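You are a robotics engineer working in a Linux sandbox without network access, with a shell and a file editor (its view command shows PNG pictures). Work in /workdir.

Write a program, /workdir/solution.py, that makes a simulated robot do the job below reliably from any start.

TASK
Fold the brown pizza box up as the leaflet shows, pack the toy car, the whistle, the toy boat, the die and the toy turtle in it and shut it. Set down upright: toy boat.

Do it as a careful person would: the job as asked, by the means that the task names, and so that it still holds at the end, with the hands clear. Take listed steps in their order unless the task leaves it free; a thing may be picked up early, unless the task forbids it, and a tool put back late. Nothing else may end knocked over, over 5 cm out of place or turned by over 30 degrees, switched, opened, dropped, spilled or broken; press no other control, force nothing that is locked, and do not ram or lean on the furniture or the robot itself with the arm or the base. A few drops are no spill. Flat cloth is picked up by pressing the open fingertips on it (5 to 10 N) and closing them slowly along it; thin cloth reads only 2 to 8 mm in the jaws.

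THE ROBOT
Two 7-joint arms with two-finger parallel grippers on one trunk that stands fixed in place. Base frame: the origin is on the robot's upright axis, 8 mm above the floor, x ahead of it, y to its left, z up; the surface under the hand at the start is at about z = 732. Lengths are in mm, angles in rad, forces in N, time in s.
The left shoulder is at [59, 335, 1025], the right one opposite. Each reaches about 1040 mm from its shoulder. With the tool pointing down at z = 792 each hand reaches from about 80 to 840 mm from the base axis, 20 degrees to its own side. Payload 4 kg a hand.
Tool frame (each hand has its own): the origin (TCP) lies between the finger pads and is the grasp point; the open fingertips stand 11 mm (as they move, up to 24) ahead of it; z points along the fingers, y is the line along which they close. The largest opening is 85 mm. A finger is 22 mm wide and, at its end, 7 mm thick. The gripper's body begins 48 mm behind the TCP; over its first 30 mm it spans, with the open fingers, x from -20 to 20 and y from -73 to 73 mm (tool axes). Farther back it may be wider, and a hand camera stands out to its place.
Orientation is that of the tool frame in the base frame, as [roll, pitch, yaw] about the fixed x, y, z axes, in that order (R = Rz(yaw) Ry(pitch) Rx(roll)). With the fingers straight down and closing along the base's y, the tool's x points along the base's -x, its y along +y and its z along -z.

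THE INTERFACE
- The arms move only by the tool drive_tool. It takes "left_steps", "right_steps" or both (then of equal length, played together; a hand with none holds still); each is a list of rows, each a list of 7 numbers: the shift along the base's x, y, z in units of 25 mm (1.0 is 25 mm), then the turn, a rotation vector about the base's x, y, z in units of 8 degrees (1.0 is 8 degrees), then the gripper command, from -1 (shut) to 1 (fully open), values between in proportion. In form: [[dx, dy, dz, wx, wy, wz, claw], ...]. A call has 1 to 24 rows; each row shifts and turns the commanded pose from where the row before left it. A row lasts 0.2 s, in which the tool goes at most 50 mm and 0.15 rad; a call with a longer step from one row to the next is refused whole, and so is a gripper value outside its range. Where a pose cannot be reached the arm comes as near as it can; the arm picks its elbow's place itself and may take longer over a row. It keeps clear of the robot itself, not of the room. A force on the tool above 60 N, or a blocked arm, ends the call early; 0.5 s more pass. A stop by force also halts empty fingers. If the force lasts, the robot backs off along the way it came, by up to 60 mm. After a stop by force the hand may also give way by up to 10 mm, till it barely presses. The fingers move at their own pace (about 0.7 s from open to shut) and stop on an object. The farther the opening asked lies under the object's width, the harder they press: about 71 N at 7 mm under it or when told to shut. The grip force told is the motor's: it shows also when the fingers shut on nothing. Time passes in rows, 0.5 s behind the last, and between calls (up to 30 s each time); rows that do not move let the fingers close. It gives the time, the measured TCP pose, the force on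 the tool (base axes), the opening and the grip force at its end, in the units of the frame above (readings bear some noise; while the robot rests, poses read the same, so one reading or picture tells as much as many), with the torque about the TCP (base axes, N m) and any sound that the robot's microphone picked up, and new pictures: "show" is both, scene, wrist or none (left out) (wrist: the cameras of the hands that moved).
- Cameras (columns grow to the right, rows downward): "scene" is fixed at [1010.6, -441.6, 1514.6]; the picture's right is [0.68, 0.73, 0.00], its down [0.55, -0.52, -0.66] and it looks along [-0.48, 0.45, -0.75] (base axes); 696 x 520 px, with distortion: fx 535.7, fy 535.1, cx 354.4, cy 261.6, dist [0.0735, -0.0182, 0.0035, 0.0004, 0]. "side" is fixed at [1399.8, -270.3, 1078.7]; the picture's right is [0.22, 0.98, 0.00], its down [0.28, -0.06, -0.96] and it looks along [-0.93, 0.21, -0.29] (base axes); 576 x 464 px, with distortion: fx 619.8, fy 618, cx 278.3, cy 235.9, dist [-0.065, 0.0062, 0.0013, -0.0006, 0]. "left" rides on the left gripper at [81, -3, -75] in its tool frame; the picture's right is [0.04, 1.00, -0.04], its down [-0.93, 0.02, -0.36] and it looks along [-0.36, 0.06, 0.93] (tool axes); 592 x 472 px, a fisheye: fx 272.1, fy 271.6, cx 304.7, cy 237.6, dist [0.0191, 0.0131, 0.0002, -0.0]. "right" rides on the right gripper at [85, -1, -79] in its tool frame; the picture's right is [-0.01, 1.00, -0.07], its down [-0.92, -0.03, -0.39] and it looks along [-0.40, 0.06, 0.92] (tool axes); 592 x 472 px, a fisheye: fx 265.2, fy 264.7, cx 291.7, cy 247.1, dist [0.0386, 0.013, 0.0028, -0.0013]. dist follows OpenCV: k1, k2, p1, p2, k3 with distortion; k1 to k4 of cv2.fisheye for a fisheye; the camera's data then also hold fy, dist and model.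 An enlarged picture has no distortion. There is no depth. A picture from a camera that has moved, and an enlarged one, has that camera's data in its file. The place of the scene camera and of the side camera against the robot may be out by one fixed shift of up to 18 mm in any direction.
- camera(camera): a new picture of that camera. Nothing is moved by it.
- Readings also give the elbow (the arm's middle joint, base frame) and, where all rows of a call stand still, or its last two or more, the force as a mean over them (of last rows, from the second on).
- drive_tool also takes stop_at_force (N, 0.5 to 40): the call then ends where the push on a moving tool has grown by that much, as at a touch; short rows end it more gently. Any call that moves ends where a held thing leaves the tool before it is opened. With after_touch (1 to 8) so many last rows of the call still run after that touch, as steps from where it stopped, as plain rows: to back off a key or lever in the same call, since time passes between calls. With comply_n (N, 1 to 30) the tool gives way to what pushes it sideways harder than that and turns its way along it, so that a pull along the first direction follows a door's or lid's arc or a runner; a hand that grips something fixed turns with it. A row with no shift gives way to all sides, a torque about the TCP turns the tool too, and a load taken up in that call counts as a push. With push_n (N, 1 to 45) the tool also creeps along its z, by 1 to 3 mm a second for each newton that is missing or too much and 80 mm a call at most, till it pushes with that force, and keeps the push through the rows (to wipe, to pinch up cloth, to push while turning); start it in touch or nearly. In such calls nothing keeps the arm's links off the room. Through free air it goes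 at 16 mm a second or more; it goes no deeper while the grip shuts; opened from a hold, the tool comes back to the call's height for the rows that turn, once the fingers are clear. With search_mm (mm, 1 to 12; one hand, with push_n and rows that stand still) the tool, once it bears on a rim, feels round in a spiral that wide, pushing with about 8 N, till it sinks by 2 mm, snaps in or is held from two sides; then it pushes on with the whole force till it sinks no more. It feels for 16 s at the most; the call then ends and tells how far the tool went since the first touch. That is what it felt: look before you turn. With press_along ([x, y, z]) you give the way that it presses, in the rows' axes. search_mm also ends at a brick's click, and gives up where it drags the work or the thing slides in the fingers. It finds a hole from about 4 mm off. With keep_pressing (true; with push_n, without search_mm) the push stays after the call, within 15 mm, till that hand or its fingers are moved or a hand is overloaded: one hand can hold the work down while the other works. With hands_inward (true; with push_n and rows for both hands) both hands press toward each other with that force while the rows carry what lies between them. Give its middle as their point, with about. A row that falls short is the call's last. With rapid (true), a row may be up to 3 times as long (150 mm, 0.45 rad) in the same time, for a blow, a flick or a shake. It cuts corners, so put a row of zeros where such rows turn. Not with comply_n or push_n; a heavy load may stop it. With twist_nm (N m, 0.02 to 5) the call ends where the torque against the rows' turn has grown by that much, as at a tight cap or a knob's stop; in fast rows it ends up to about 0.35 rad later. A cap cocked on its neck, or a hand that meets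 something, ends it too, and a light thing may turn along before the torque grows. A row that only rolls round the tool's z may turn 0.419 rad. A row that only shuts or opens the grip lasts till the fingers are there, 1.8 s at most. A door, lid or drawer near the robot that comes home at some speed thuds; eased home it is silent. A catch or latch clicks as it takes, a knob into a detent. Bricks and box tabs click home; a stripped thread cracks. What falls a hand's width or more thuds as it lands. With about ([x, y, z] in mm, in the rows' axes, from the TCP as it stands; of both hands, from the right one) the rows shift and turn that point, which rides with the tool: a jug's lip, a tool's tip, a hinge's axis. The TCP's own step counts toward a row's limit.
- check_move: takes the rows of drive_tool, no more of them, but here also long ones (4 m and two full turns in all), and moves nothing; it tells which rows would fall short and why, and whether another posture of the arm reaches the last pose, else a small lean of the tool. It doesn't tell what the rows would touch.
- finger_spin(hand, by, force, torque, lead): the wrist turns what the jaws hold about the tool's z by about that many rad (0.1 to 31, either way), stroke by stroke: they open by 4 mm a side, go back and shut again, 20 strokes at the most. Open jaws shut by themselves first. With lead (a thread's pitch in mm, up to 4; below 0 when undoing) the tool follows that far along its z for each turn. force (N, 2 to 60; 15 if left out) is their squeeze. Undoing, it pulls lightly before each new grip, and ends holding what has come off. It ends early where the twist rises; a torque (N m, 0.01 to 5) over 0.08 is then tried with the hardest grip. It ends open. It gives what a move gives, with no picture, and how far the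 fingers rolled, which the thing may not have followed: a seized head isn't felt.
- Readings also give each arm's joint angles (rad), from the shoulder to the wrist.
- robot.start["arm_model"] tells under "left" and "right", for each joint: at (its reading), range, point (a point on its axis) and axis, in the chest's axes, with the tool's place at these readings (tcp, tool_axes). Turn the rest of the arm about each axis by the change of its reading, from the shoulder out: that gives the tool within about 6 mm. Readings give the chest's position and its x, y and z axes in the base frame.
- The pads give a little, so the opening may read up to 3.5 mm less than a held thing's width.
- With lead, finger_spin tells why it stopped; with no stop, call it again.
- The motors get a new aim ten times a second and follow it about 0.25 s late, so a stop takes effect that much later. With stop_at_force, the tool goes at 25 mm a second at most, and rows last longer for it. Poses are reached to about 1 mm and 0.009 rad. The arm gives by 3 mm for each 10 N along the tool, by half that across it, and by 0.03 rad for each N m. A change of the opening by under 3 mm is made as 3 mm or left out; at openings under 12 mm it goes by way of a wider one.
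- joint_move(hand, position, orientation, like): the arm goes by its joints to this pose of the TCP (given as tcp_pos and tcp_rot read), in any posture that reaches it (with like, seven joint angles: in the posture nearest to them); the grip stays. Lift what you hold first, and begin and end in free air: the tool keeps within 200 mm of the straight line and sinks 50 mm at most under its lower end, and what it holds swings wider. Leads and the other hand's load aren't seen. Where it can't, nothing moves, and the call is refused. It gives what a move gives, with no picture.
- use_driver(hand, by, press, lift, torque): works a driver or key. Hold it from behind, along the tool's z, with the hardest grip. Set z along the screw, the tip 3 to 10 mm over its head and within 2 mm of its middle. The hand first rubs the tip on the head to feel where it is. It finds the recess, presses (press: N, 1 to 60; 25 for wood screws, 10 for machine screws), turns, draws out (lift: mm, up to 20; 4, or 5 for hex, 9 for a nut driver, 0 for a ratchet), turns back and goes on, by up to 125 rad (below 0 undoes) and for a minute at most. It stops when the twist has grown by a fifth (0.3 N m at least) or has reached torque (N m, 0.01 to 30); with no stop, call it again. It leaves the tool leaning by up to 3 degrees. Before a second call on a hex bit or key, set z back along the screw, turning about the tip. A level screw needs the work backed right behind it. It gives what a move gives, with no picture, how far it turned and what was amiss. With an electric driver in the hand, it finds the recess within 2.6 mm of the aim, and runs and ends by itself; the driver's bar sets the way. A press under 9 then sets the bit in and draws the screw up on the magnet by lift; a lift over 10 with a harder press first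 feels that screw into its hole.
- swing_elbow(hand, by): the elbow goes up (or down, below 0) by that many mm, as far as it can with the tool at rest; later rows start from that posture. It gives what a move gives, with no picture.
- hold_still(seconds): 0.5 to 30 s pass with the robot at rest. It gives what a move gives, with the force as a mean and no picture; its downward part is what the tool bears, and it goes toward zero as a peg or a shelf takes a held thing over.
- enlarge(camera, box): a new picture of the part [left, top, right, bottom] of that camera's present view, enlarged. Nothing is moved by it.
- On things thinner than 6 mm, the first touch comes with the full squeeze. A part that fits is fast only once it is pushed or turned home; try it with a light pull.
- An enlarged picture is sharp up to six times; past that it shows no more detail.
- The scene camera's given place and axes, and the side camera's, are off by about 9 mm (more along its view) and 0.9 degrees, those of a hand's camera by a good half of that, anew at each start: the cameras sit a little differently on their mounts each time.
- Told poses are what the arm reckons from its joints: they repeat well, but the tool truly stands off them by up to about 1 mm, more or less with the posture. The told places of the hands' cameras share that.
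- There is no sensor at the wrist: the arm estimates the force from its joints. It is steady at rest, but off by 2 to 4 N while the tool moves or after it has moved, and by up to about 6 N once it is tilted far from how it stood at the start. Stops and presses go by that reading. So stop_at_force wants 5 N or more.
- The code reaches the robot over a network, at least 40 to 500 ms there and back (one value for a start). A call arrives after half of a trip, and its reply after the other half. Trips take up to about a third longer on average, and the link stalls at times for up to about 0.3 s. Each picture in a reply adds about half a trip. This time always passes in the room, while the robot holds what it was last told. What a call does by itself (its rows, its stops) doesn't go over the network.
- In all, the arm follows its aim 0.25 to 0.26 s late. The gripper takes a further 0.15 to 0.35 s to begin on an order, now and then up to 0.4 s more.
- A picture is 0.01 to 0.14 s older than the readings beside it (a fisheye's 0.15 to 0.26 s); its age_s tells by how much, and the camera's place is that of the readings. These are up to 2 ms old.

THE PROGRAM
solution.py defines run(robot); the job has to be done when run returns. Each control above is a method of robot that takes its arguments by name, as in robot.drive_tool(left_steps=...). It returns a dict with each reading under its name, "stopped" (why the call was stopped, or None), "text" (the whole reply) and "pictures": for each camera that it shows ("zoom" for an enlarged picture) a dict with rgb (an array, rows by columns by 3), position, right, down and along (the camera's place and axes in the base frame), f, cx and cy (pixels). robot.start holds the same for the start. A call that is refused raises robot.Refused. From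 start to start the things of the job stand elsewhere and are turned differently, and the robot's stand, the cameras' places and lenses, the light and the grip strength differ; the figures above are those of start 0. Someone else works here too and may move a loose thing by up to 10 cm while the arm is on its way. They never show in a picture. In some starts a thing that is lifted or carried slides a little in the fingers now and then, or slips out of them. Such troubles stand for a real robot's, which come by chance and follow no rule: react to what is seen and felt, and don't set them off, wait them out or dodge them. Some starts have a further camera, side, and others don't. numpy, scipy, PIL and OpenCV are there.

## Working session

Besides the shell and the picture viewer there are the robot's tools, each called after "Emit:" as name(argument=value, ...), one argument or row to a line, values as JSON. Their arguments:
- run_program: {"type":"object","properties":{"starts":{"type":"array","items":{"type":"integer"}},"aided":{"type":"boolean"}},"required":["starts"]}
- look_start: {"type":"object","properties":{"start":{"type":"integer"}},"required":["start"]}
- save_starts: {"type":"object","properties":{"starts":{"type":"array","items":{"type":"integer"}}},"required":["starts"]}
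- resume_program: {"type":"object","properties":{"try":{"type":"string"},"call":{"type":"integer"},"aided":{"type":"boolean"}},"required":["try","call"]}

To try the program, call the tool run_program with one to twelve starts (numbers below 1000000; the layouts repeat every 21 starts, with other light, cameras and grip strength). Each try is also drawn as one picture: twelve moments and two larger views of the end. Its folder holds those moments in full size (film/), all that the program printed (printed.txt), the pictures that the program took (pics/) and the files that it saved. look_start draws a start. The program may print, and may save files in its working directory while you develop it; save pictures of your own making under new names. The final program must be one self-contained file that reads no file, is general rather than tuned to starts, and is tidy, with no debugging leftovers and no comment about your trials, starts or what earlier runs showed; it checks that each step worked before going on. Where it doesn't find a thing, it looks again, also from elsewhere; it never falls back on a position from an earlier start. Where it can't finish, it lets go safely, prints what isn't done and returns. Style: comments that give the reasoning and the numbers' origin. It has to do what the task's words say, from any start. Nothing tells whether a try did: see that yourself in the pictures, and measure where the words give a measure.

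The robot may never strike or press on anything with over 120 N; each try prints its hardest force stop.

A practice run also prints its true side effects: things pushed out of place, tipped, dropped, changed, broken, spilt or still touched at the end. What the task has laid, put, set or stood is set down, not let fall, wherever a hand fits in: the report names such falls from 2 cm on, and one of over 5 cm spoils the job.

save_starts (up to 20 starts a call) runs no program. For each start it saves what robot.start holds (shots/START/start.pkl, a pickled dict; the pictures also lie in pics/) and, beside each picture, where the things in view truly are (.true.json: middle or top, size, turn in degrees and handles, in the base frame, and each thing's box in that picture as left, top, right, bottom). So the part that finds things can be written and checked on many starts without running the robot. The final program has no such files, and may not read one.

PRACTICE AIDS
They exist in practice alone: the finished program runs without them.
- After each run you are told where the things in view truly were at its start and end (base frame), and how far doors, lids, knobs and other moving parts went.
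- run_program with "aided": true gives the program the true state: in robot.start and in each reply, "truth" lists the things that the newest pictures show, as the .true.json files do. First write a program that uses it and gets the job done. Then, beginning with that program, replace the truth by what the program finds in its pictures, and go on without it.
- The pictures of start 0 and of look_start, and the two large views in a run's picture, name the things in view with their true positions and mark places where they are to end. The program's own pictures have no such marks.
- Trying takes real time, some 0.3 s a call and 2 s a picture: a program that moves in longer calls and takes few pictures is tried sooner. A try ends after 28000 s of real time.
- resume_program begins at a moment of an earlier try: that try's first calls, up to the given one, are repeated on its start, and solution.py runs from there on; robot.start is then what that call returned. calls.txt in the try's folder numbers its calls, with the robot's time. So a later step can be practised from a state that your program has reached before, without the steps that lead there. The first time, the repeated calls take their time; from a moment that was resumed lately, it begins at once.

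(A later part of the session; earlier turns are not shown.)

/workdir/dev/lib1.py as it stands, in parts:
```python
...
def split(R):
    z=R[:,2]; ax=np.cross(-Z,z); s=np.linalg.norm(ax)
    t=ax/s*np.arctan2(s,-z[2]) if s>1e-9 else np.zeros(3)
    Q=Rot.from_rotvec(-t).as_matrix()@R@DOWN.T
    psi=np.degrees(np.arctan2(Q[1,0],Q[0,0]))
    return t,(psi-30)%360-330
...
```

View /workdir/v/end106.png

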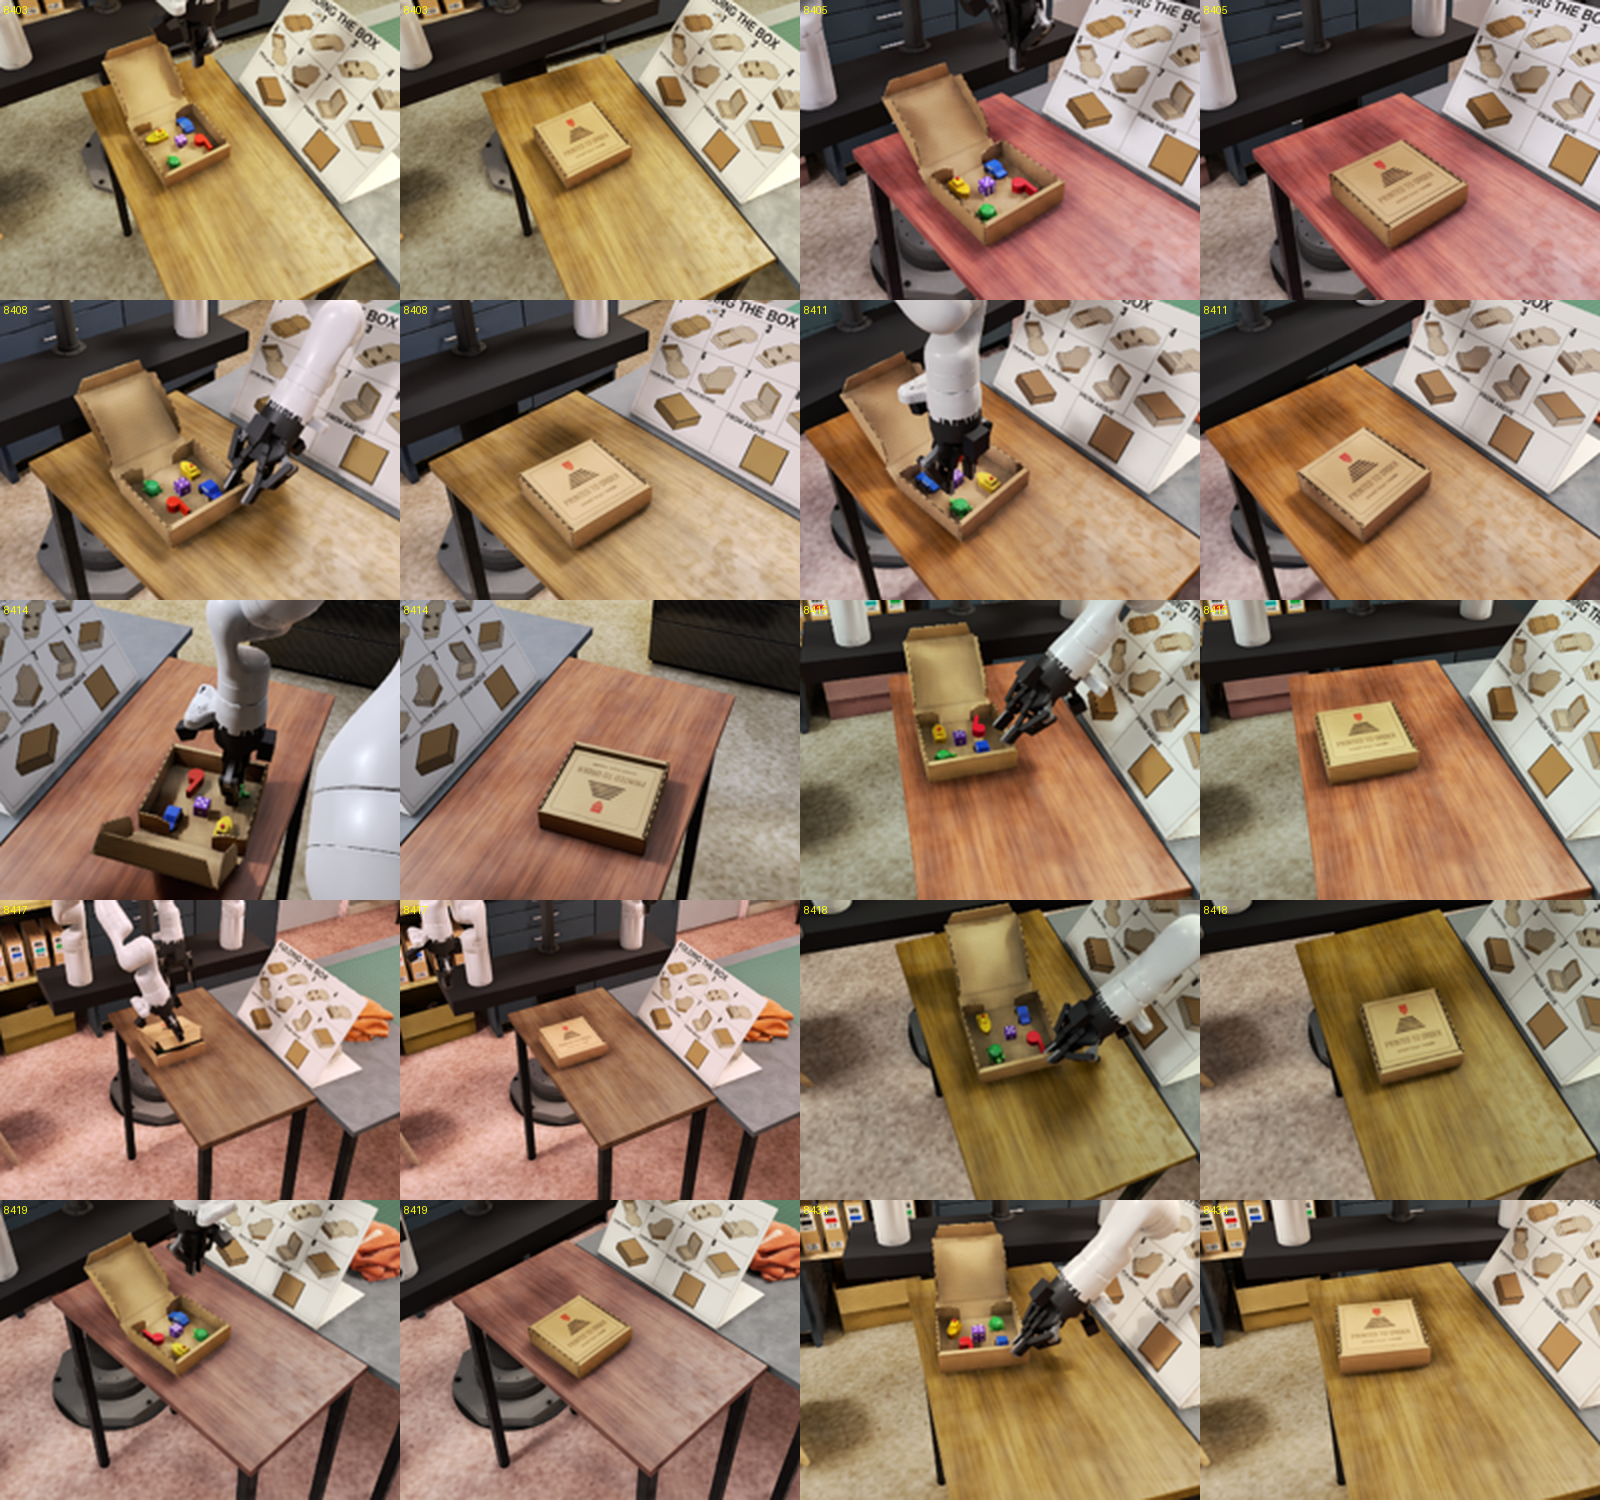

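```bash
cd /workdir && ls runs/106_start8414/pics | head -12 | tr '\n' ' '; for d in runs/106_*; do echo $d $(ls $d/pics/*zoom*.png | wc -l); done; python3 - <<'E'
from PIL import Image, ImageDraw
import glob
for s in (8414,8419):
    fs=sorted(glob.glob(f'runs/106_start{s}/pics/*zoom*.png'))
    W,H=160,125; n=10
    out=Image.new('RGB',(n*W,((len(fs)+n-1)//n)*H))
    for i,f in enumerate(fs):
        c=Image.open(f).convert('RGB').resize((W,H),Image.LANCZOS)
        ImageDraw.Draw(c).text((2,2),f.split('/')[-1][:3],fill='yellow')
        out.paste(c,((i%n)*W,(i//n)*H))
    out.save(f'v/seq{s}.png')
E
```

```text
000_left.json 000_left.png 000_right.json 000_right.png 000_scene.json 000_scene.png 000_side.json 000_side.png 001_scene.json 001_scene.png 002_right.json 002_right.png runs/106_start8403 69
runs/106_start8405 69
runs/106_start8408 63
runs/106_start8411 64
runs/106_start8414 72
runs/106_start8415 62
runs/106_start8417 67
runs/106_start8418 67
runs/106_start8419 70
runs/106_start8434 70
```

View /workdir/v/seq8414.png

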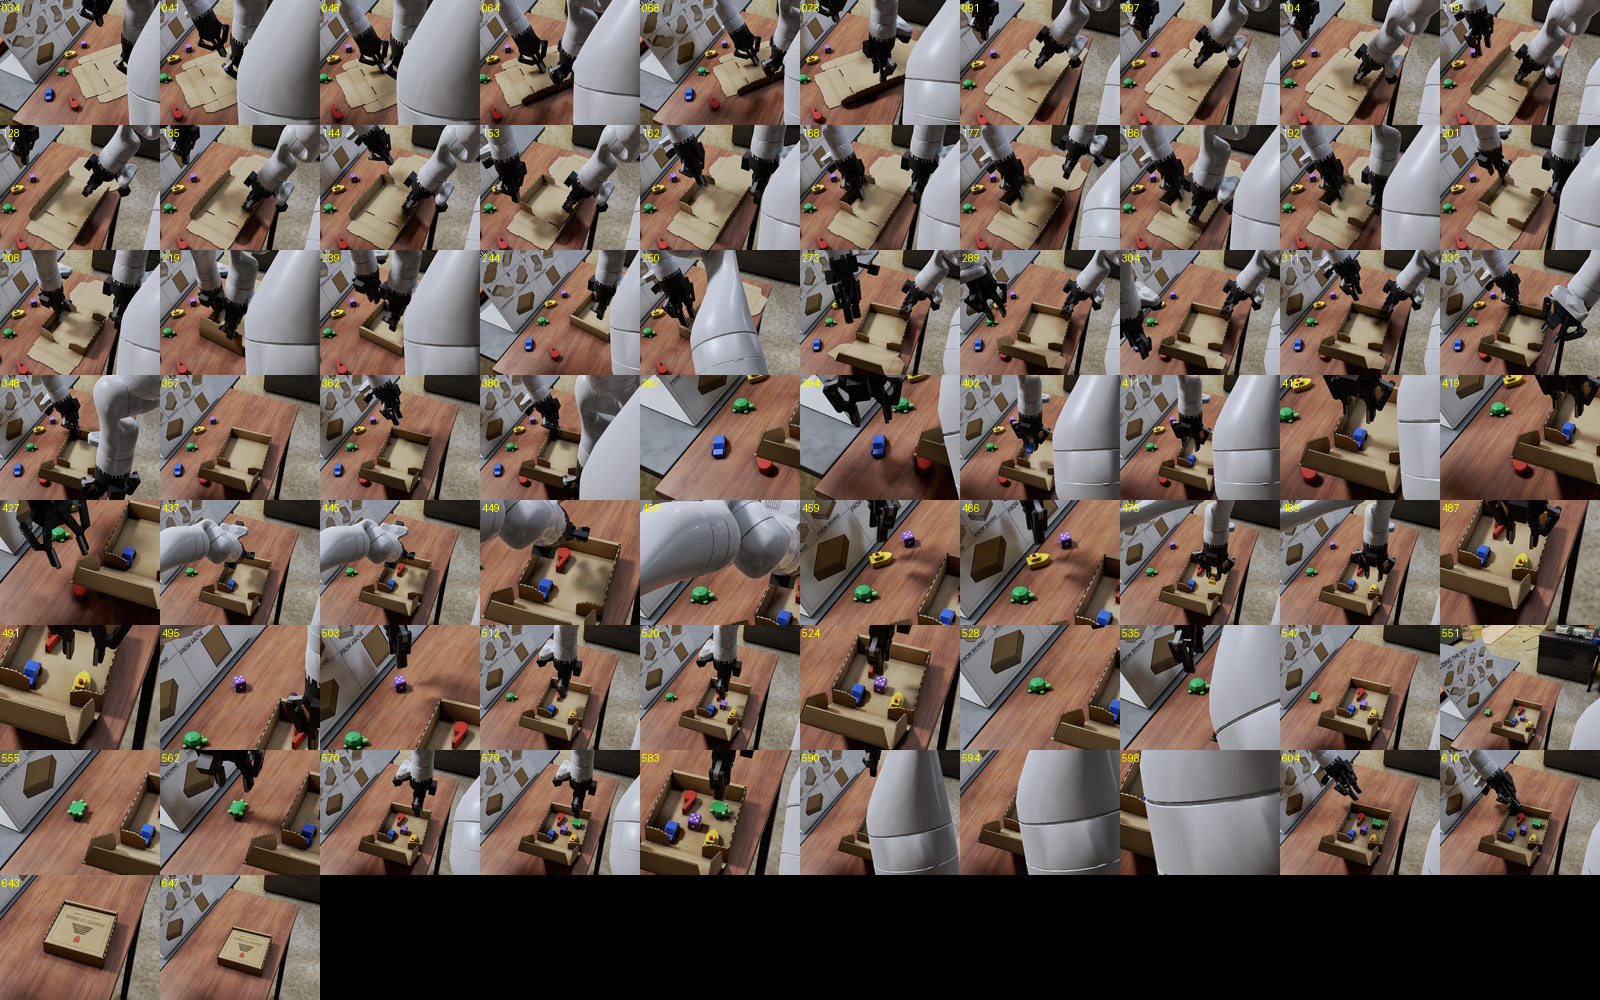

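```bash
cd /workdir && python3 - <<'E'
from PIL import Image, ImageDraw
import glob
def strip(s):
    fs=sorted(glob.glob(f'runs/106_start{s}/pics/*zoom*.png'))[-42:-2]
    W,H=160,125; n=10
    out=Image.new('RGB',(n*W,4*H+8))
    for i,f in enumerate(fs):
        c=Image.open(f).convert('RGB').resize((W,H),Image.LANCZOS)
        ImageDraw.Draw(c).text((2,2),f'{s} '+f.split('/')[-1][:3],fill='yellow')
        out.paste(c,((i%n)*W,(i//n)*H))
    return out
for k,g in enumerate(((8419,8434,8403),(8405,8417,8418),(8408,8411,8415))):
    o=Image.new('RGB',(1600,3*508))
    for j,s in enumerate(g): o.paste(strip(s),(0,508*j))
    o.save(f'v/pack{k}.png')
E
```

```text
(no output)
```

View /workdir/v/pack0.png

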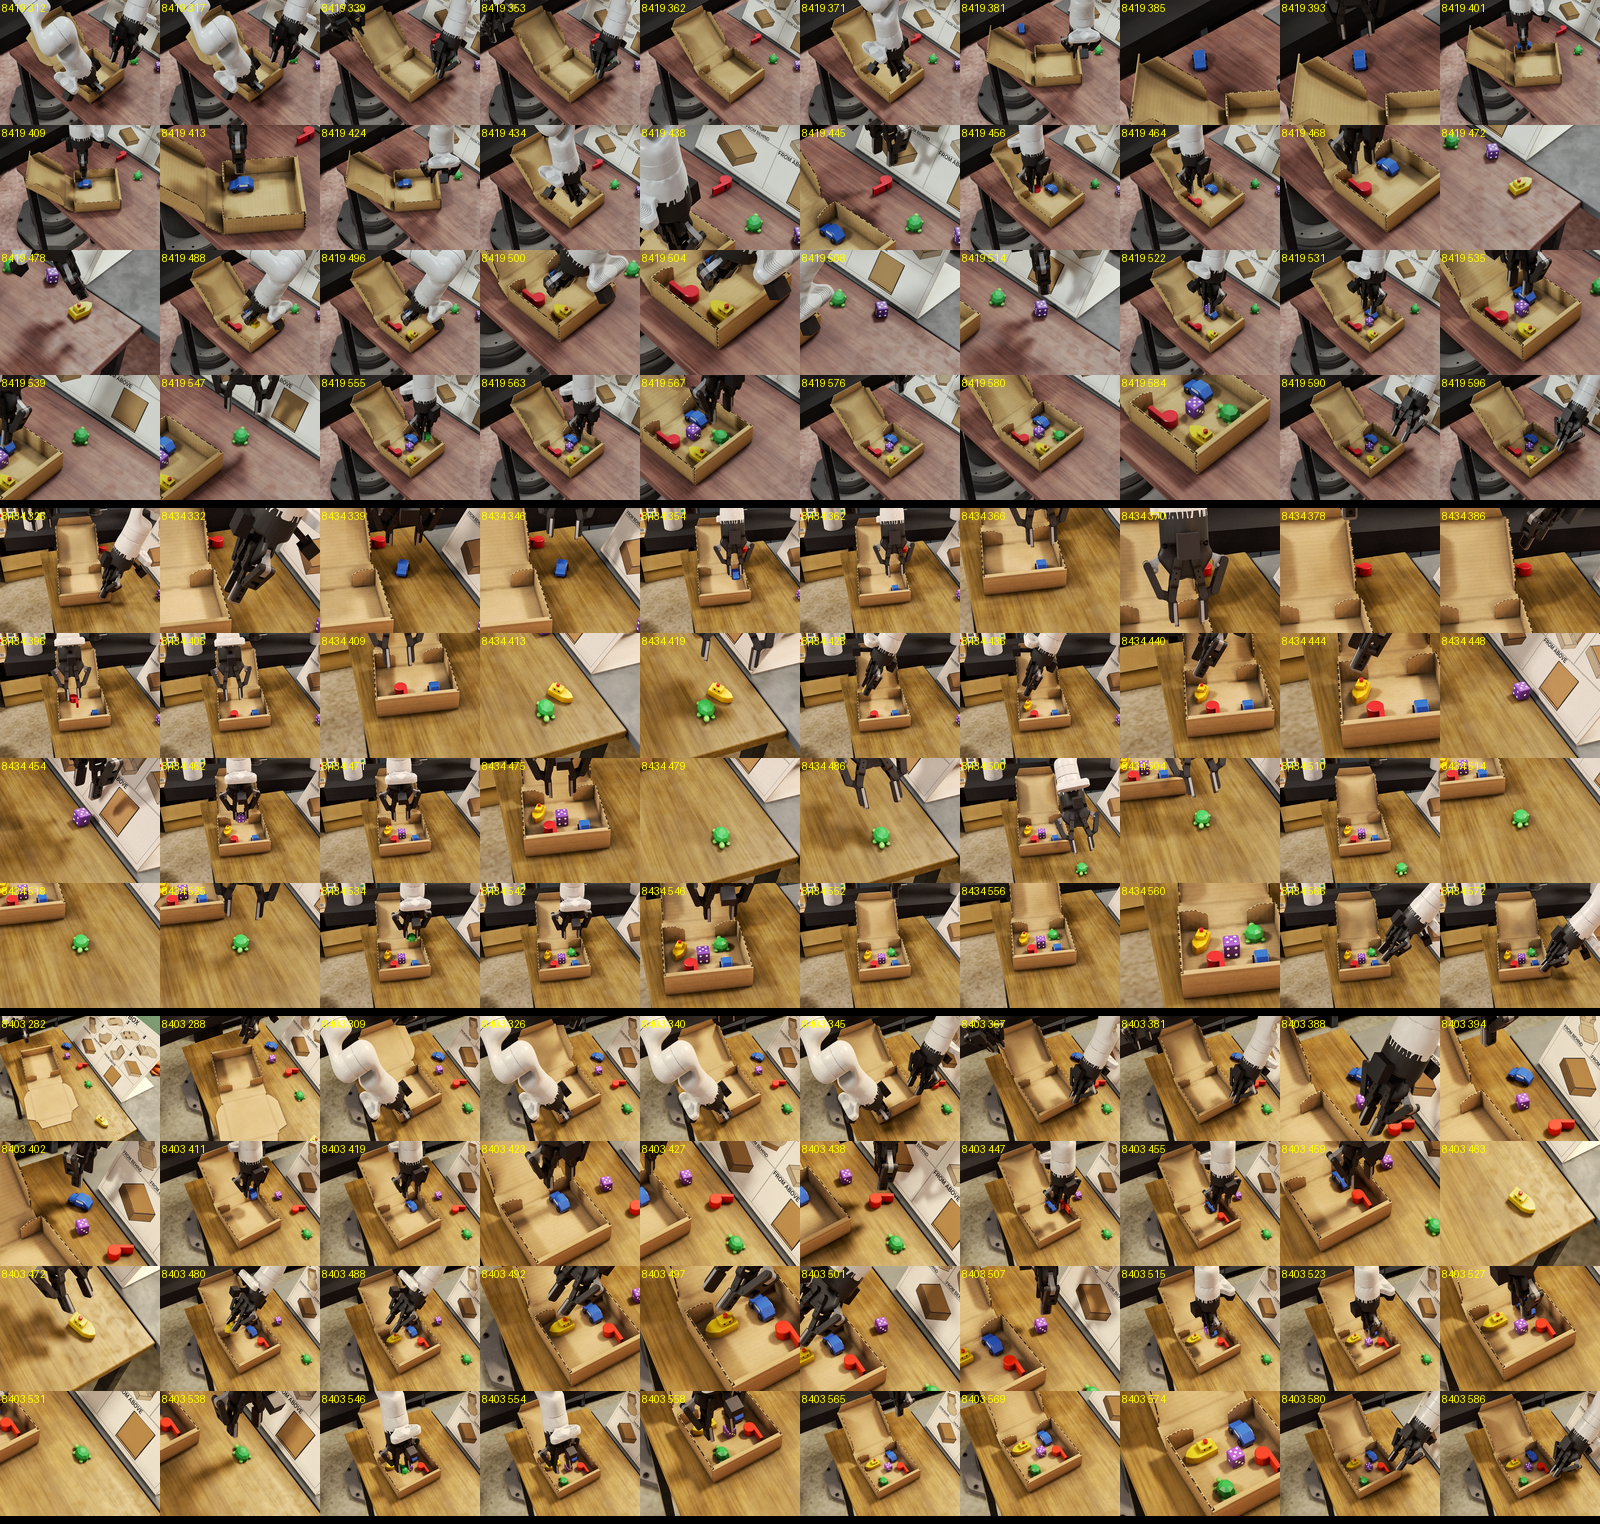

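View /workdir/v/pack1.png

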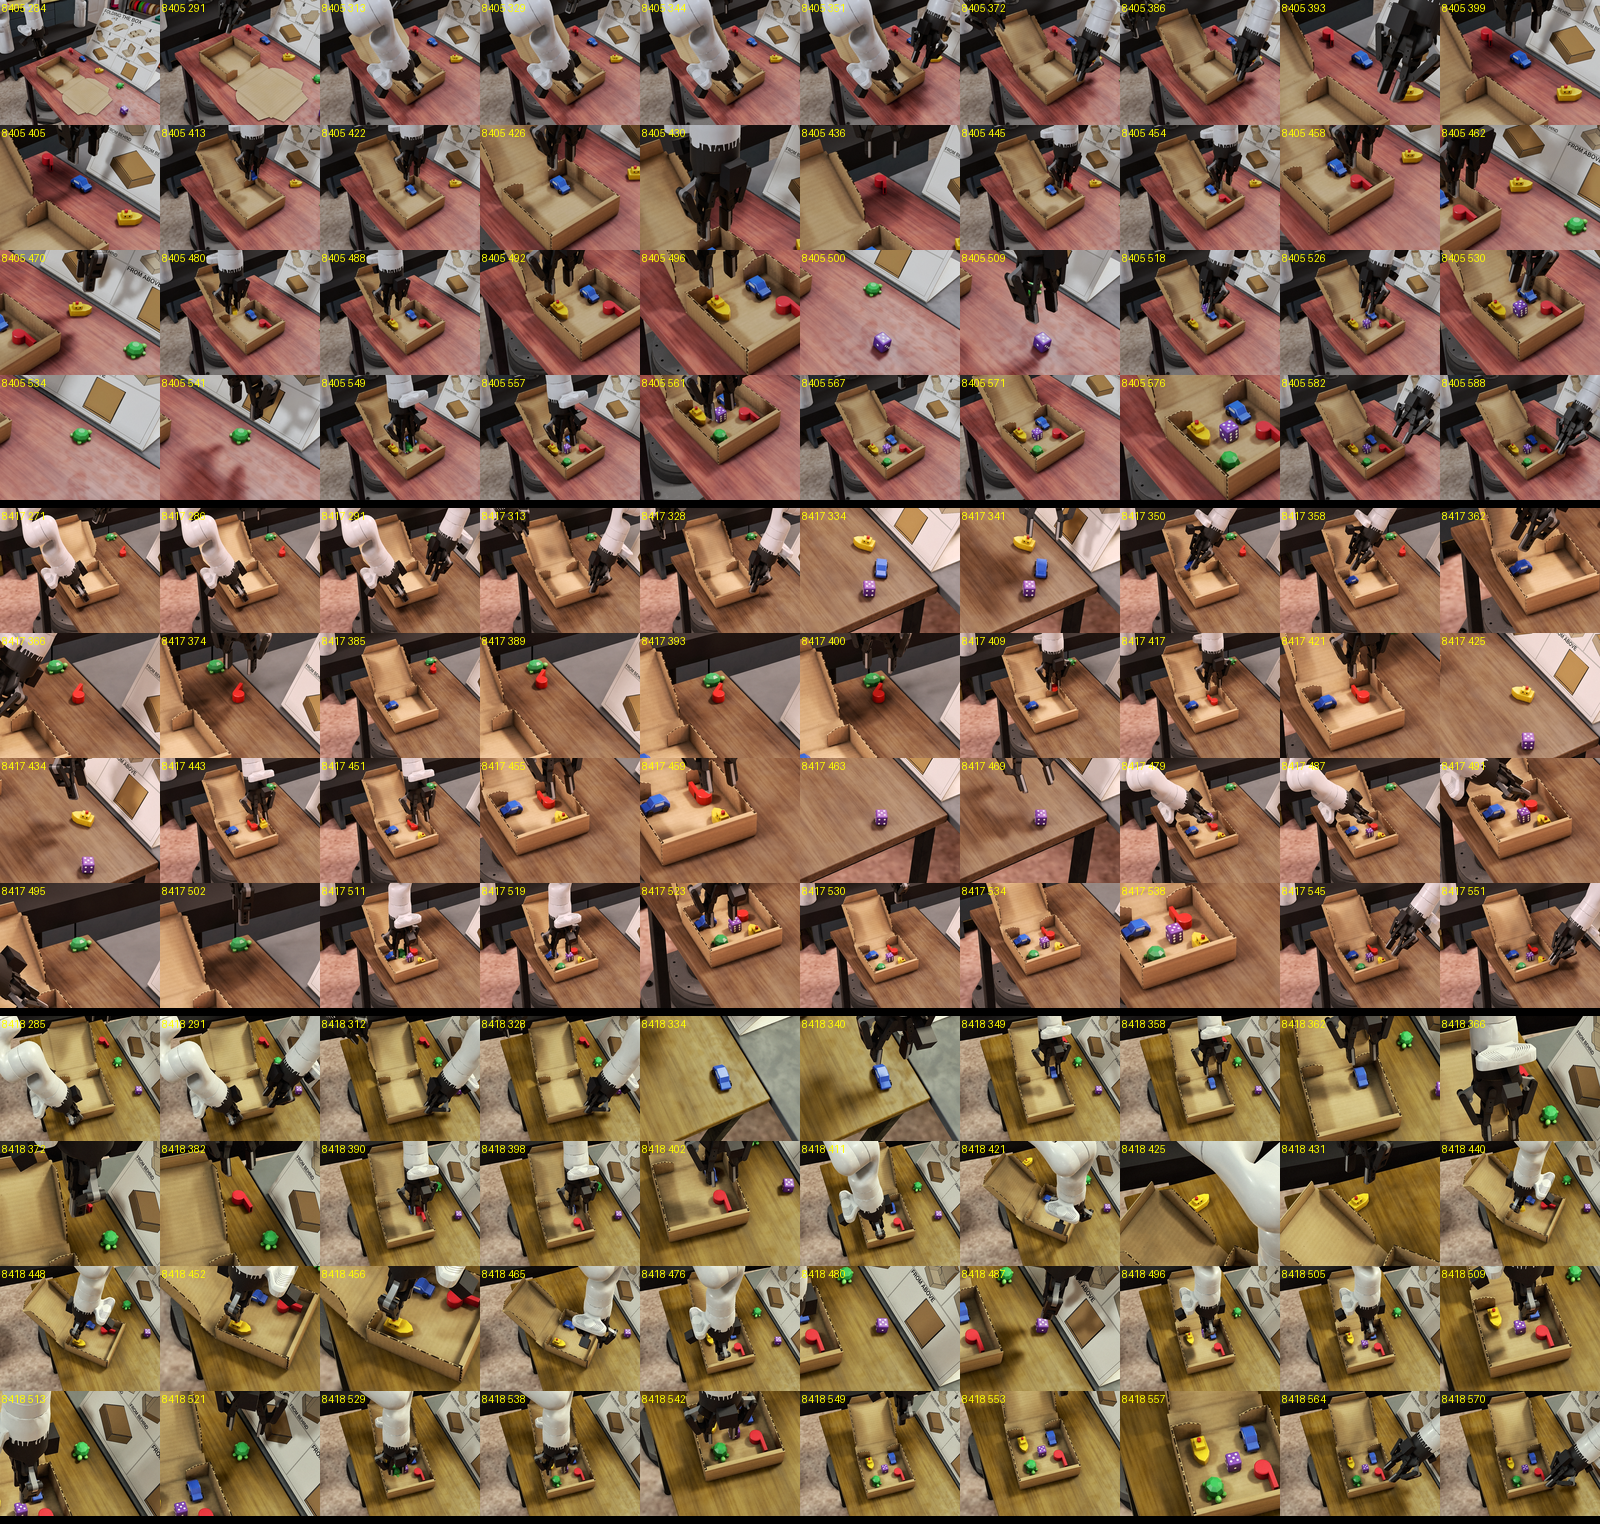

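View /workdir/v/pack2.png

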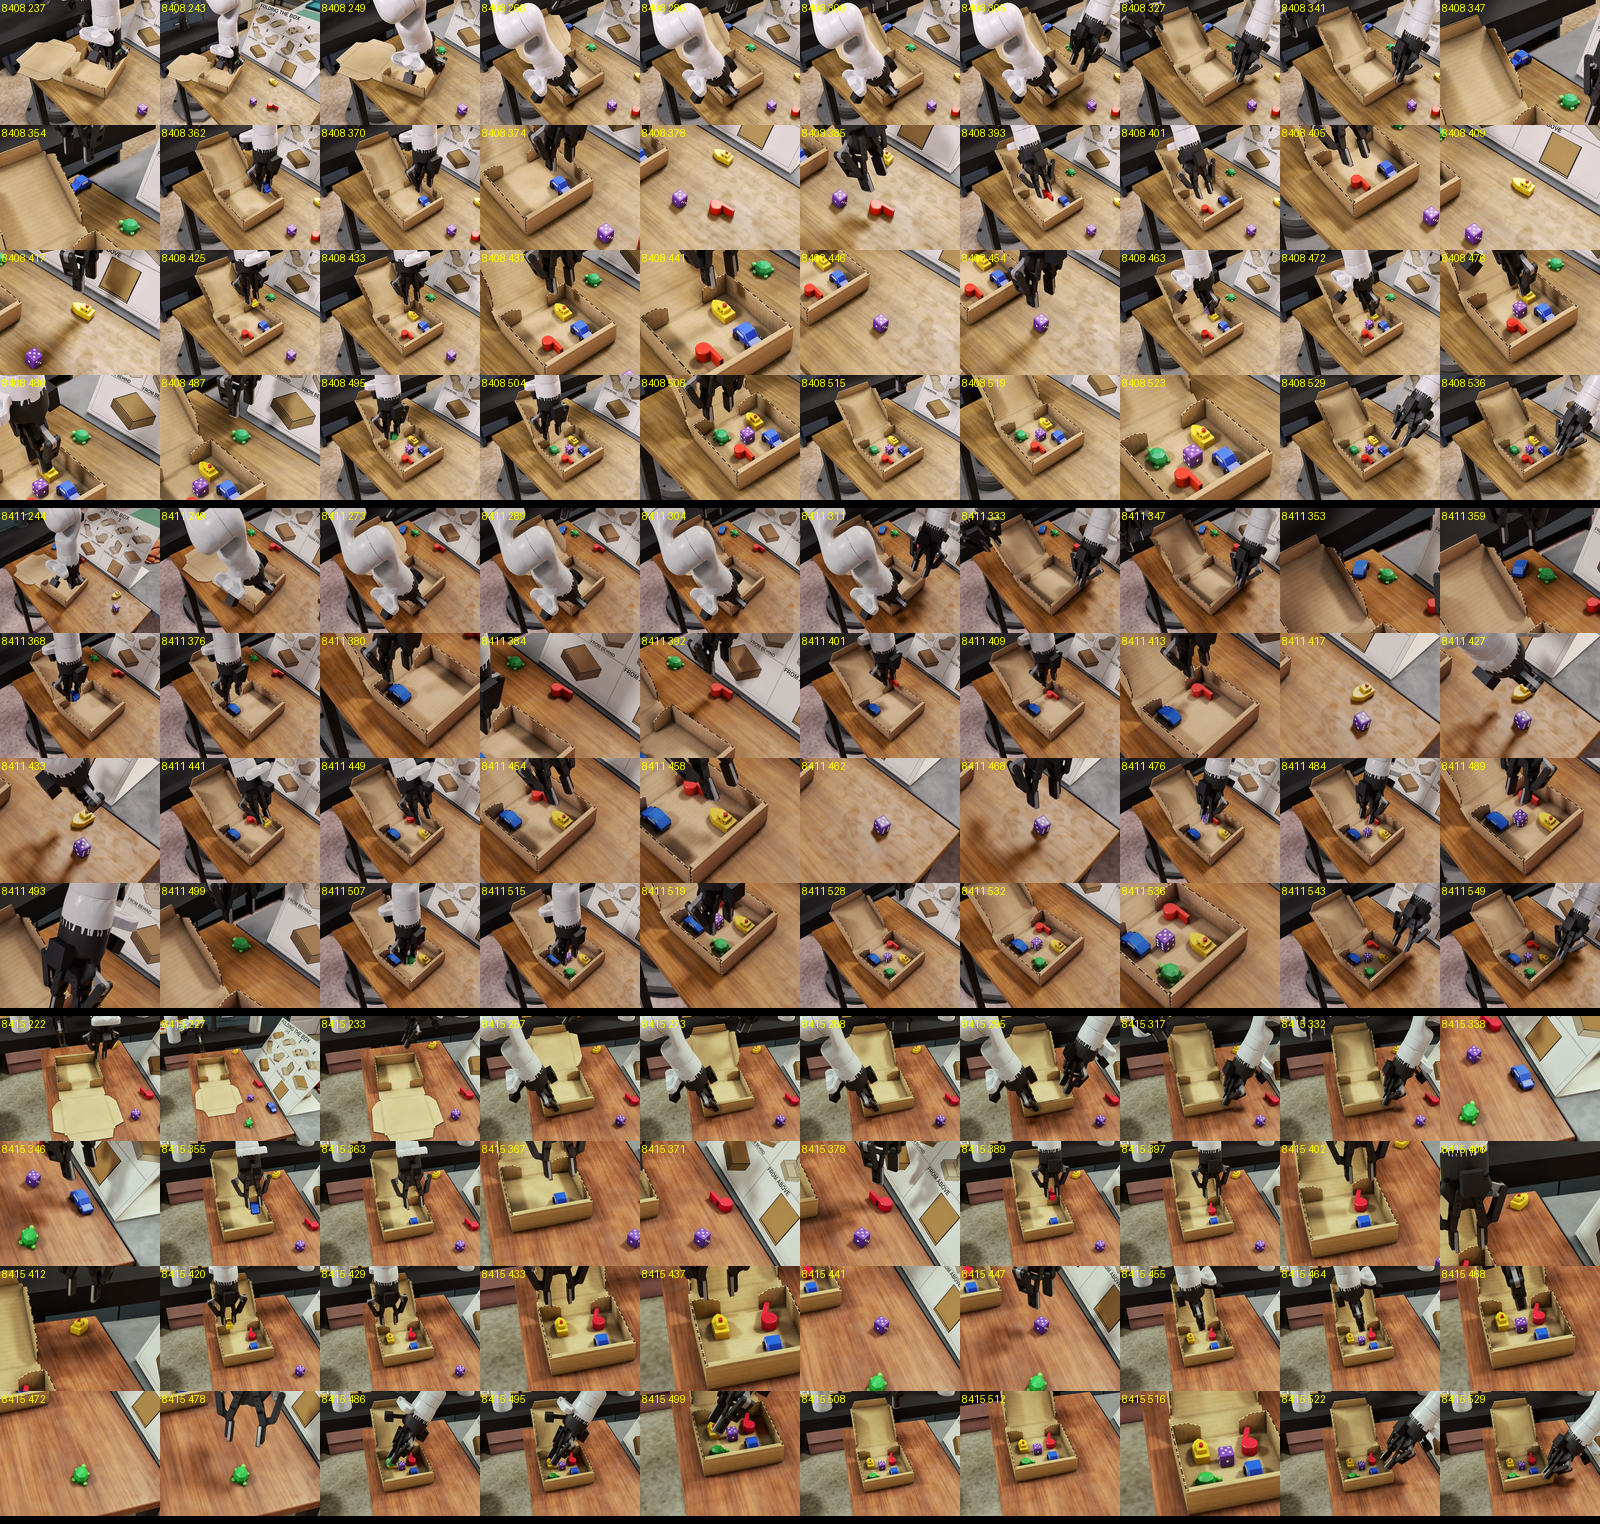

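```bash
cd /workdir && md5sum solution.py runs/105_start8400/solution.py runs/106_start8434/solution.py; grep -nE "^(import|from) " solution.py; grep -nE "print\(|[^_a-z]open\(|imwrite|\.save\(|truth|DEV|TODO" solution.py; grep -niE "\b(trial|earlier run|start [0-9]|run [0-9]|debug)" solution.py
```

```text
81c228a1a463c55f8b665cc69e7f899a  solution.py
81c228a1a463c55f8b665cc69e7f899a  runs/105_start8400/solution.py
81c228a1a463c55f8b665cc69e7f899a  runs/106_start8434/solution.py
12:import contextlib
13:import itertools
14:import re
16:import cv2
17:import numpy as np
18:from scipy.spatial.transform import Rotation
2222:            print(f'Stopped, as {trouble}. Not done:', '; '.join(what for what, *_ in steps[number:]))
```

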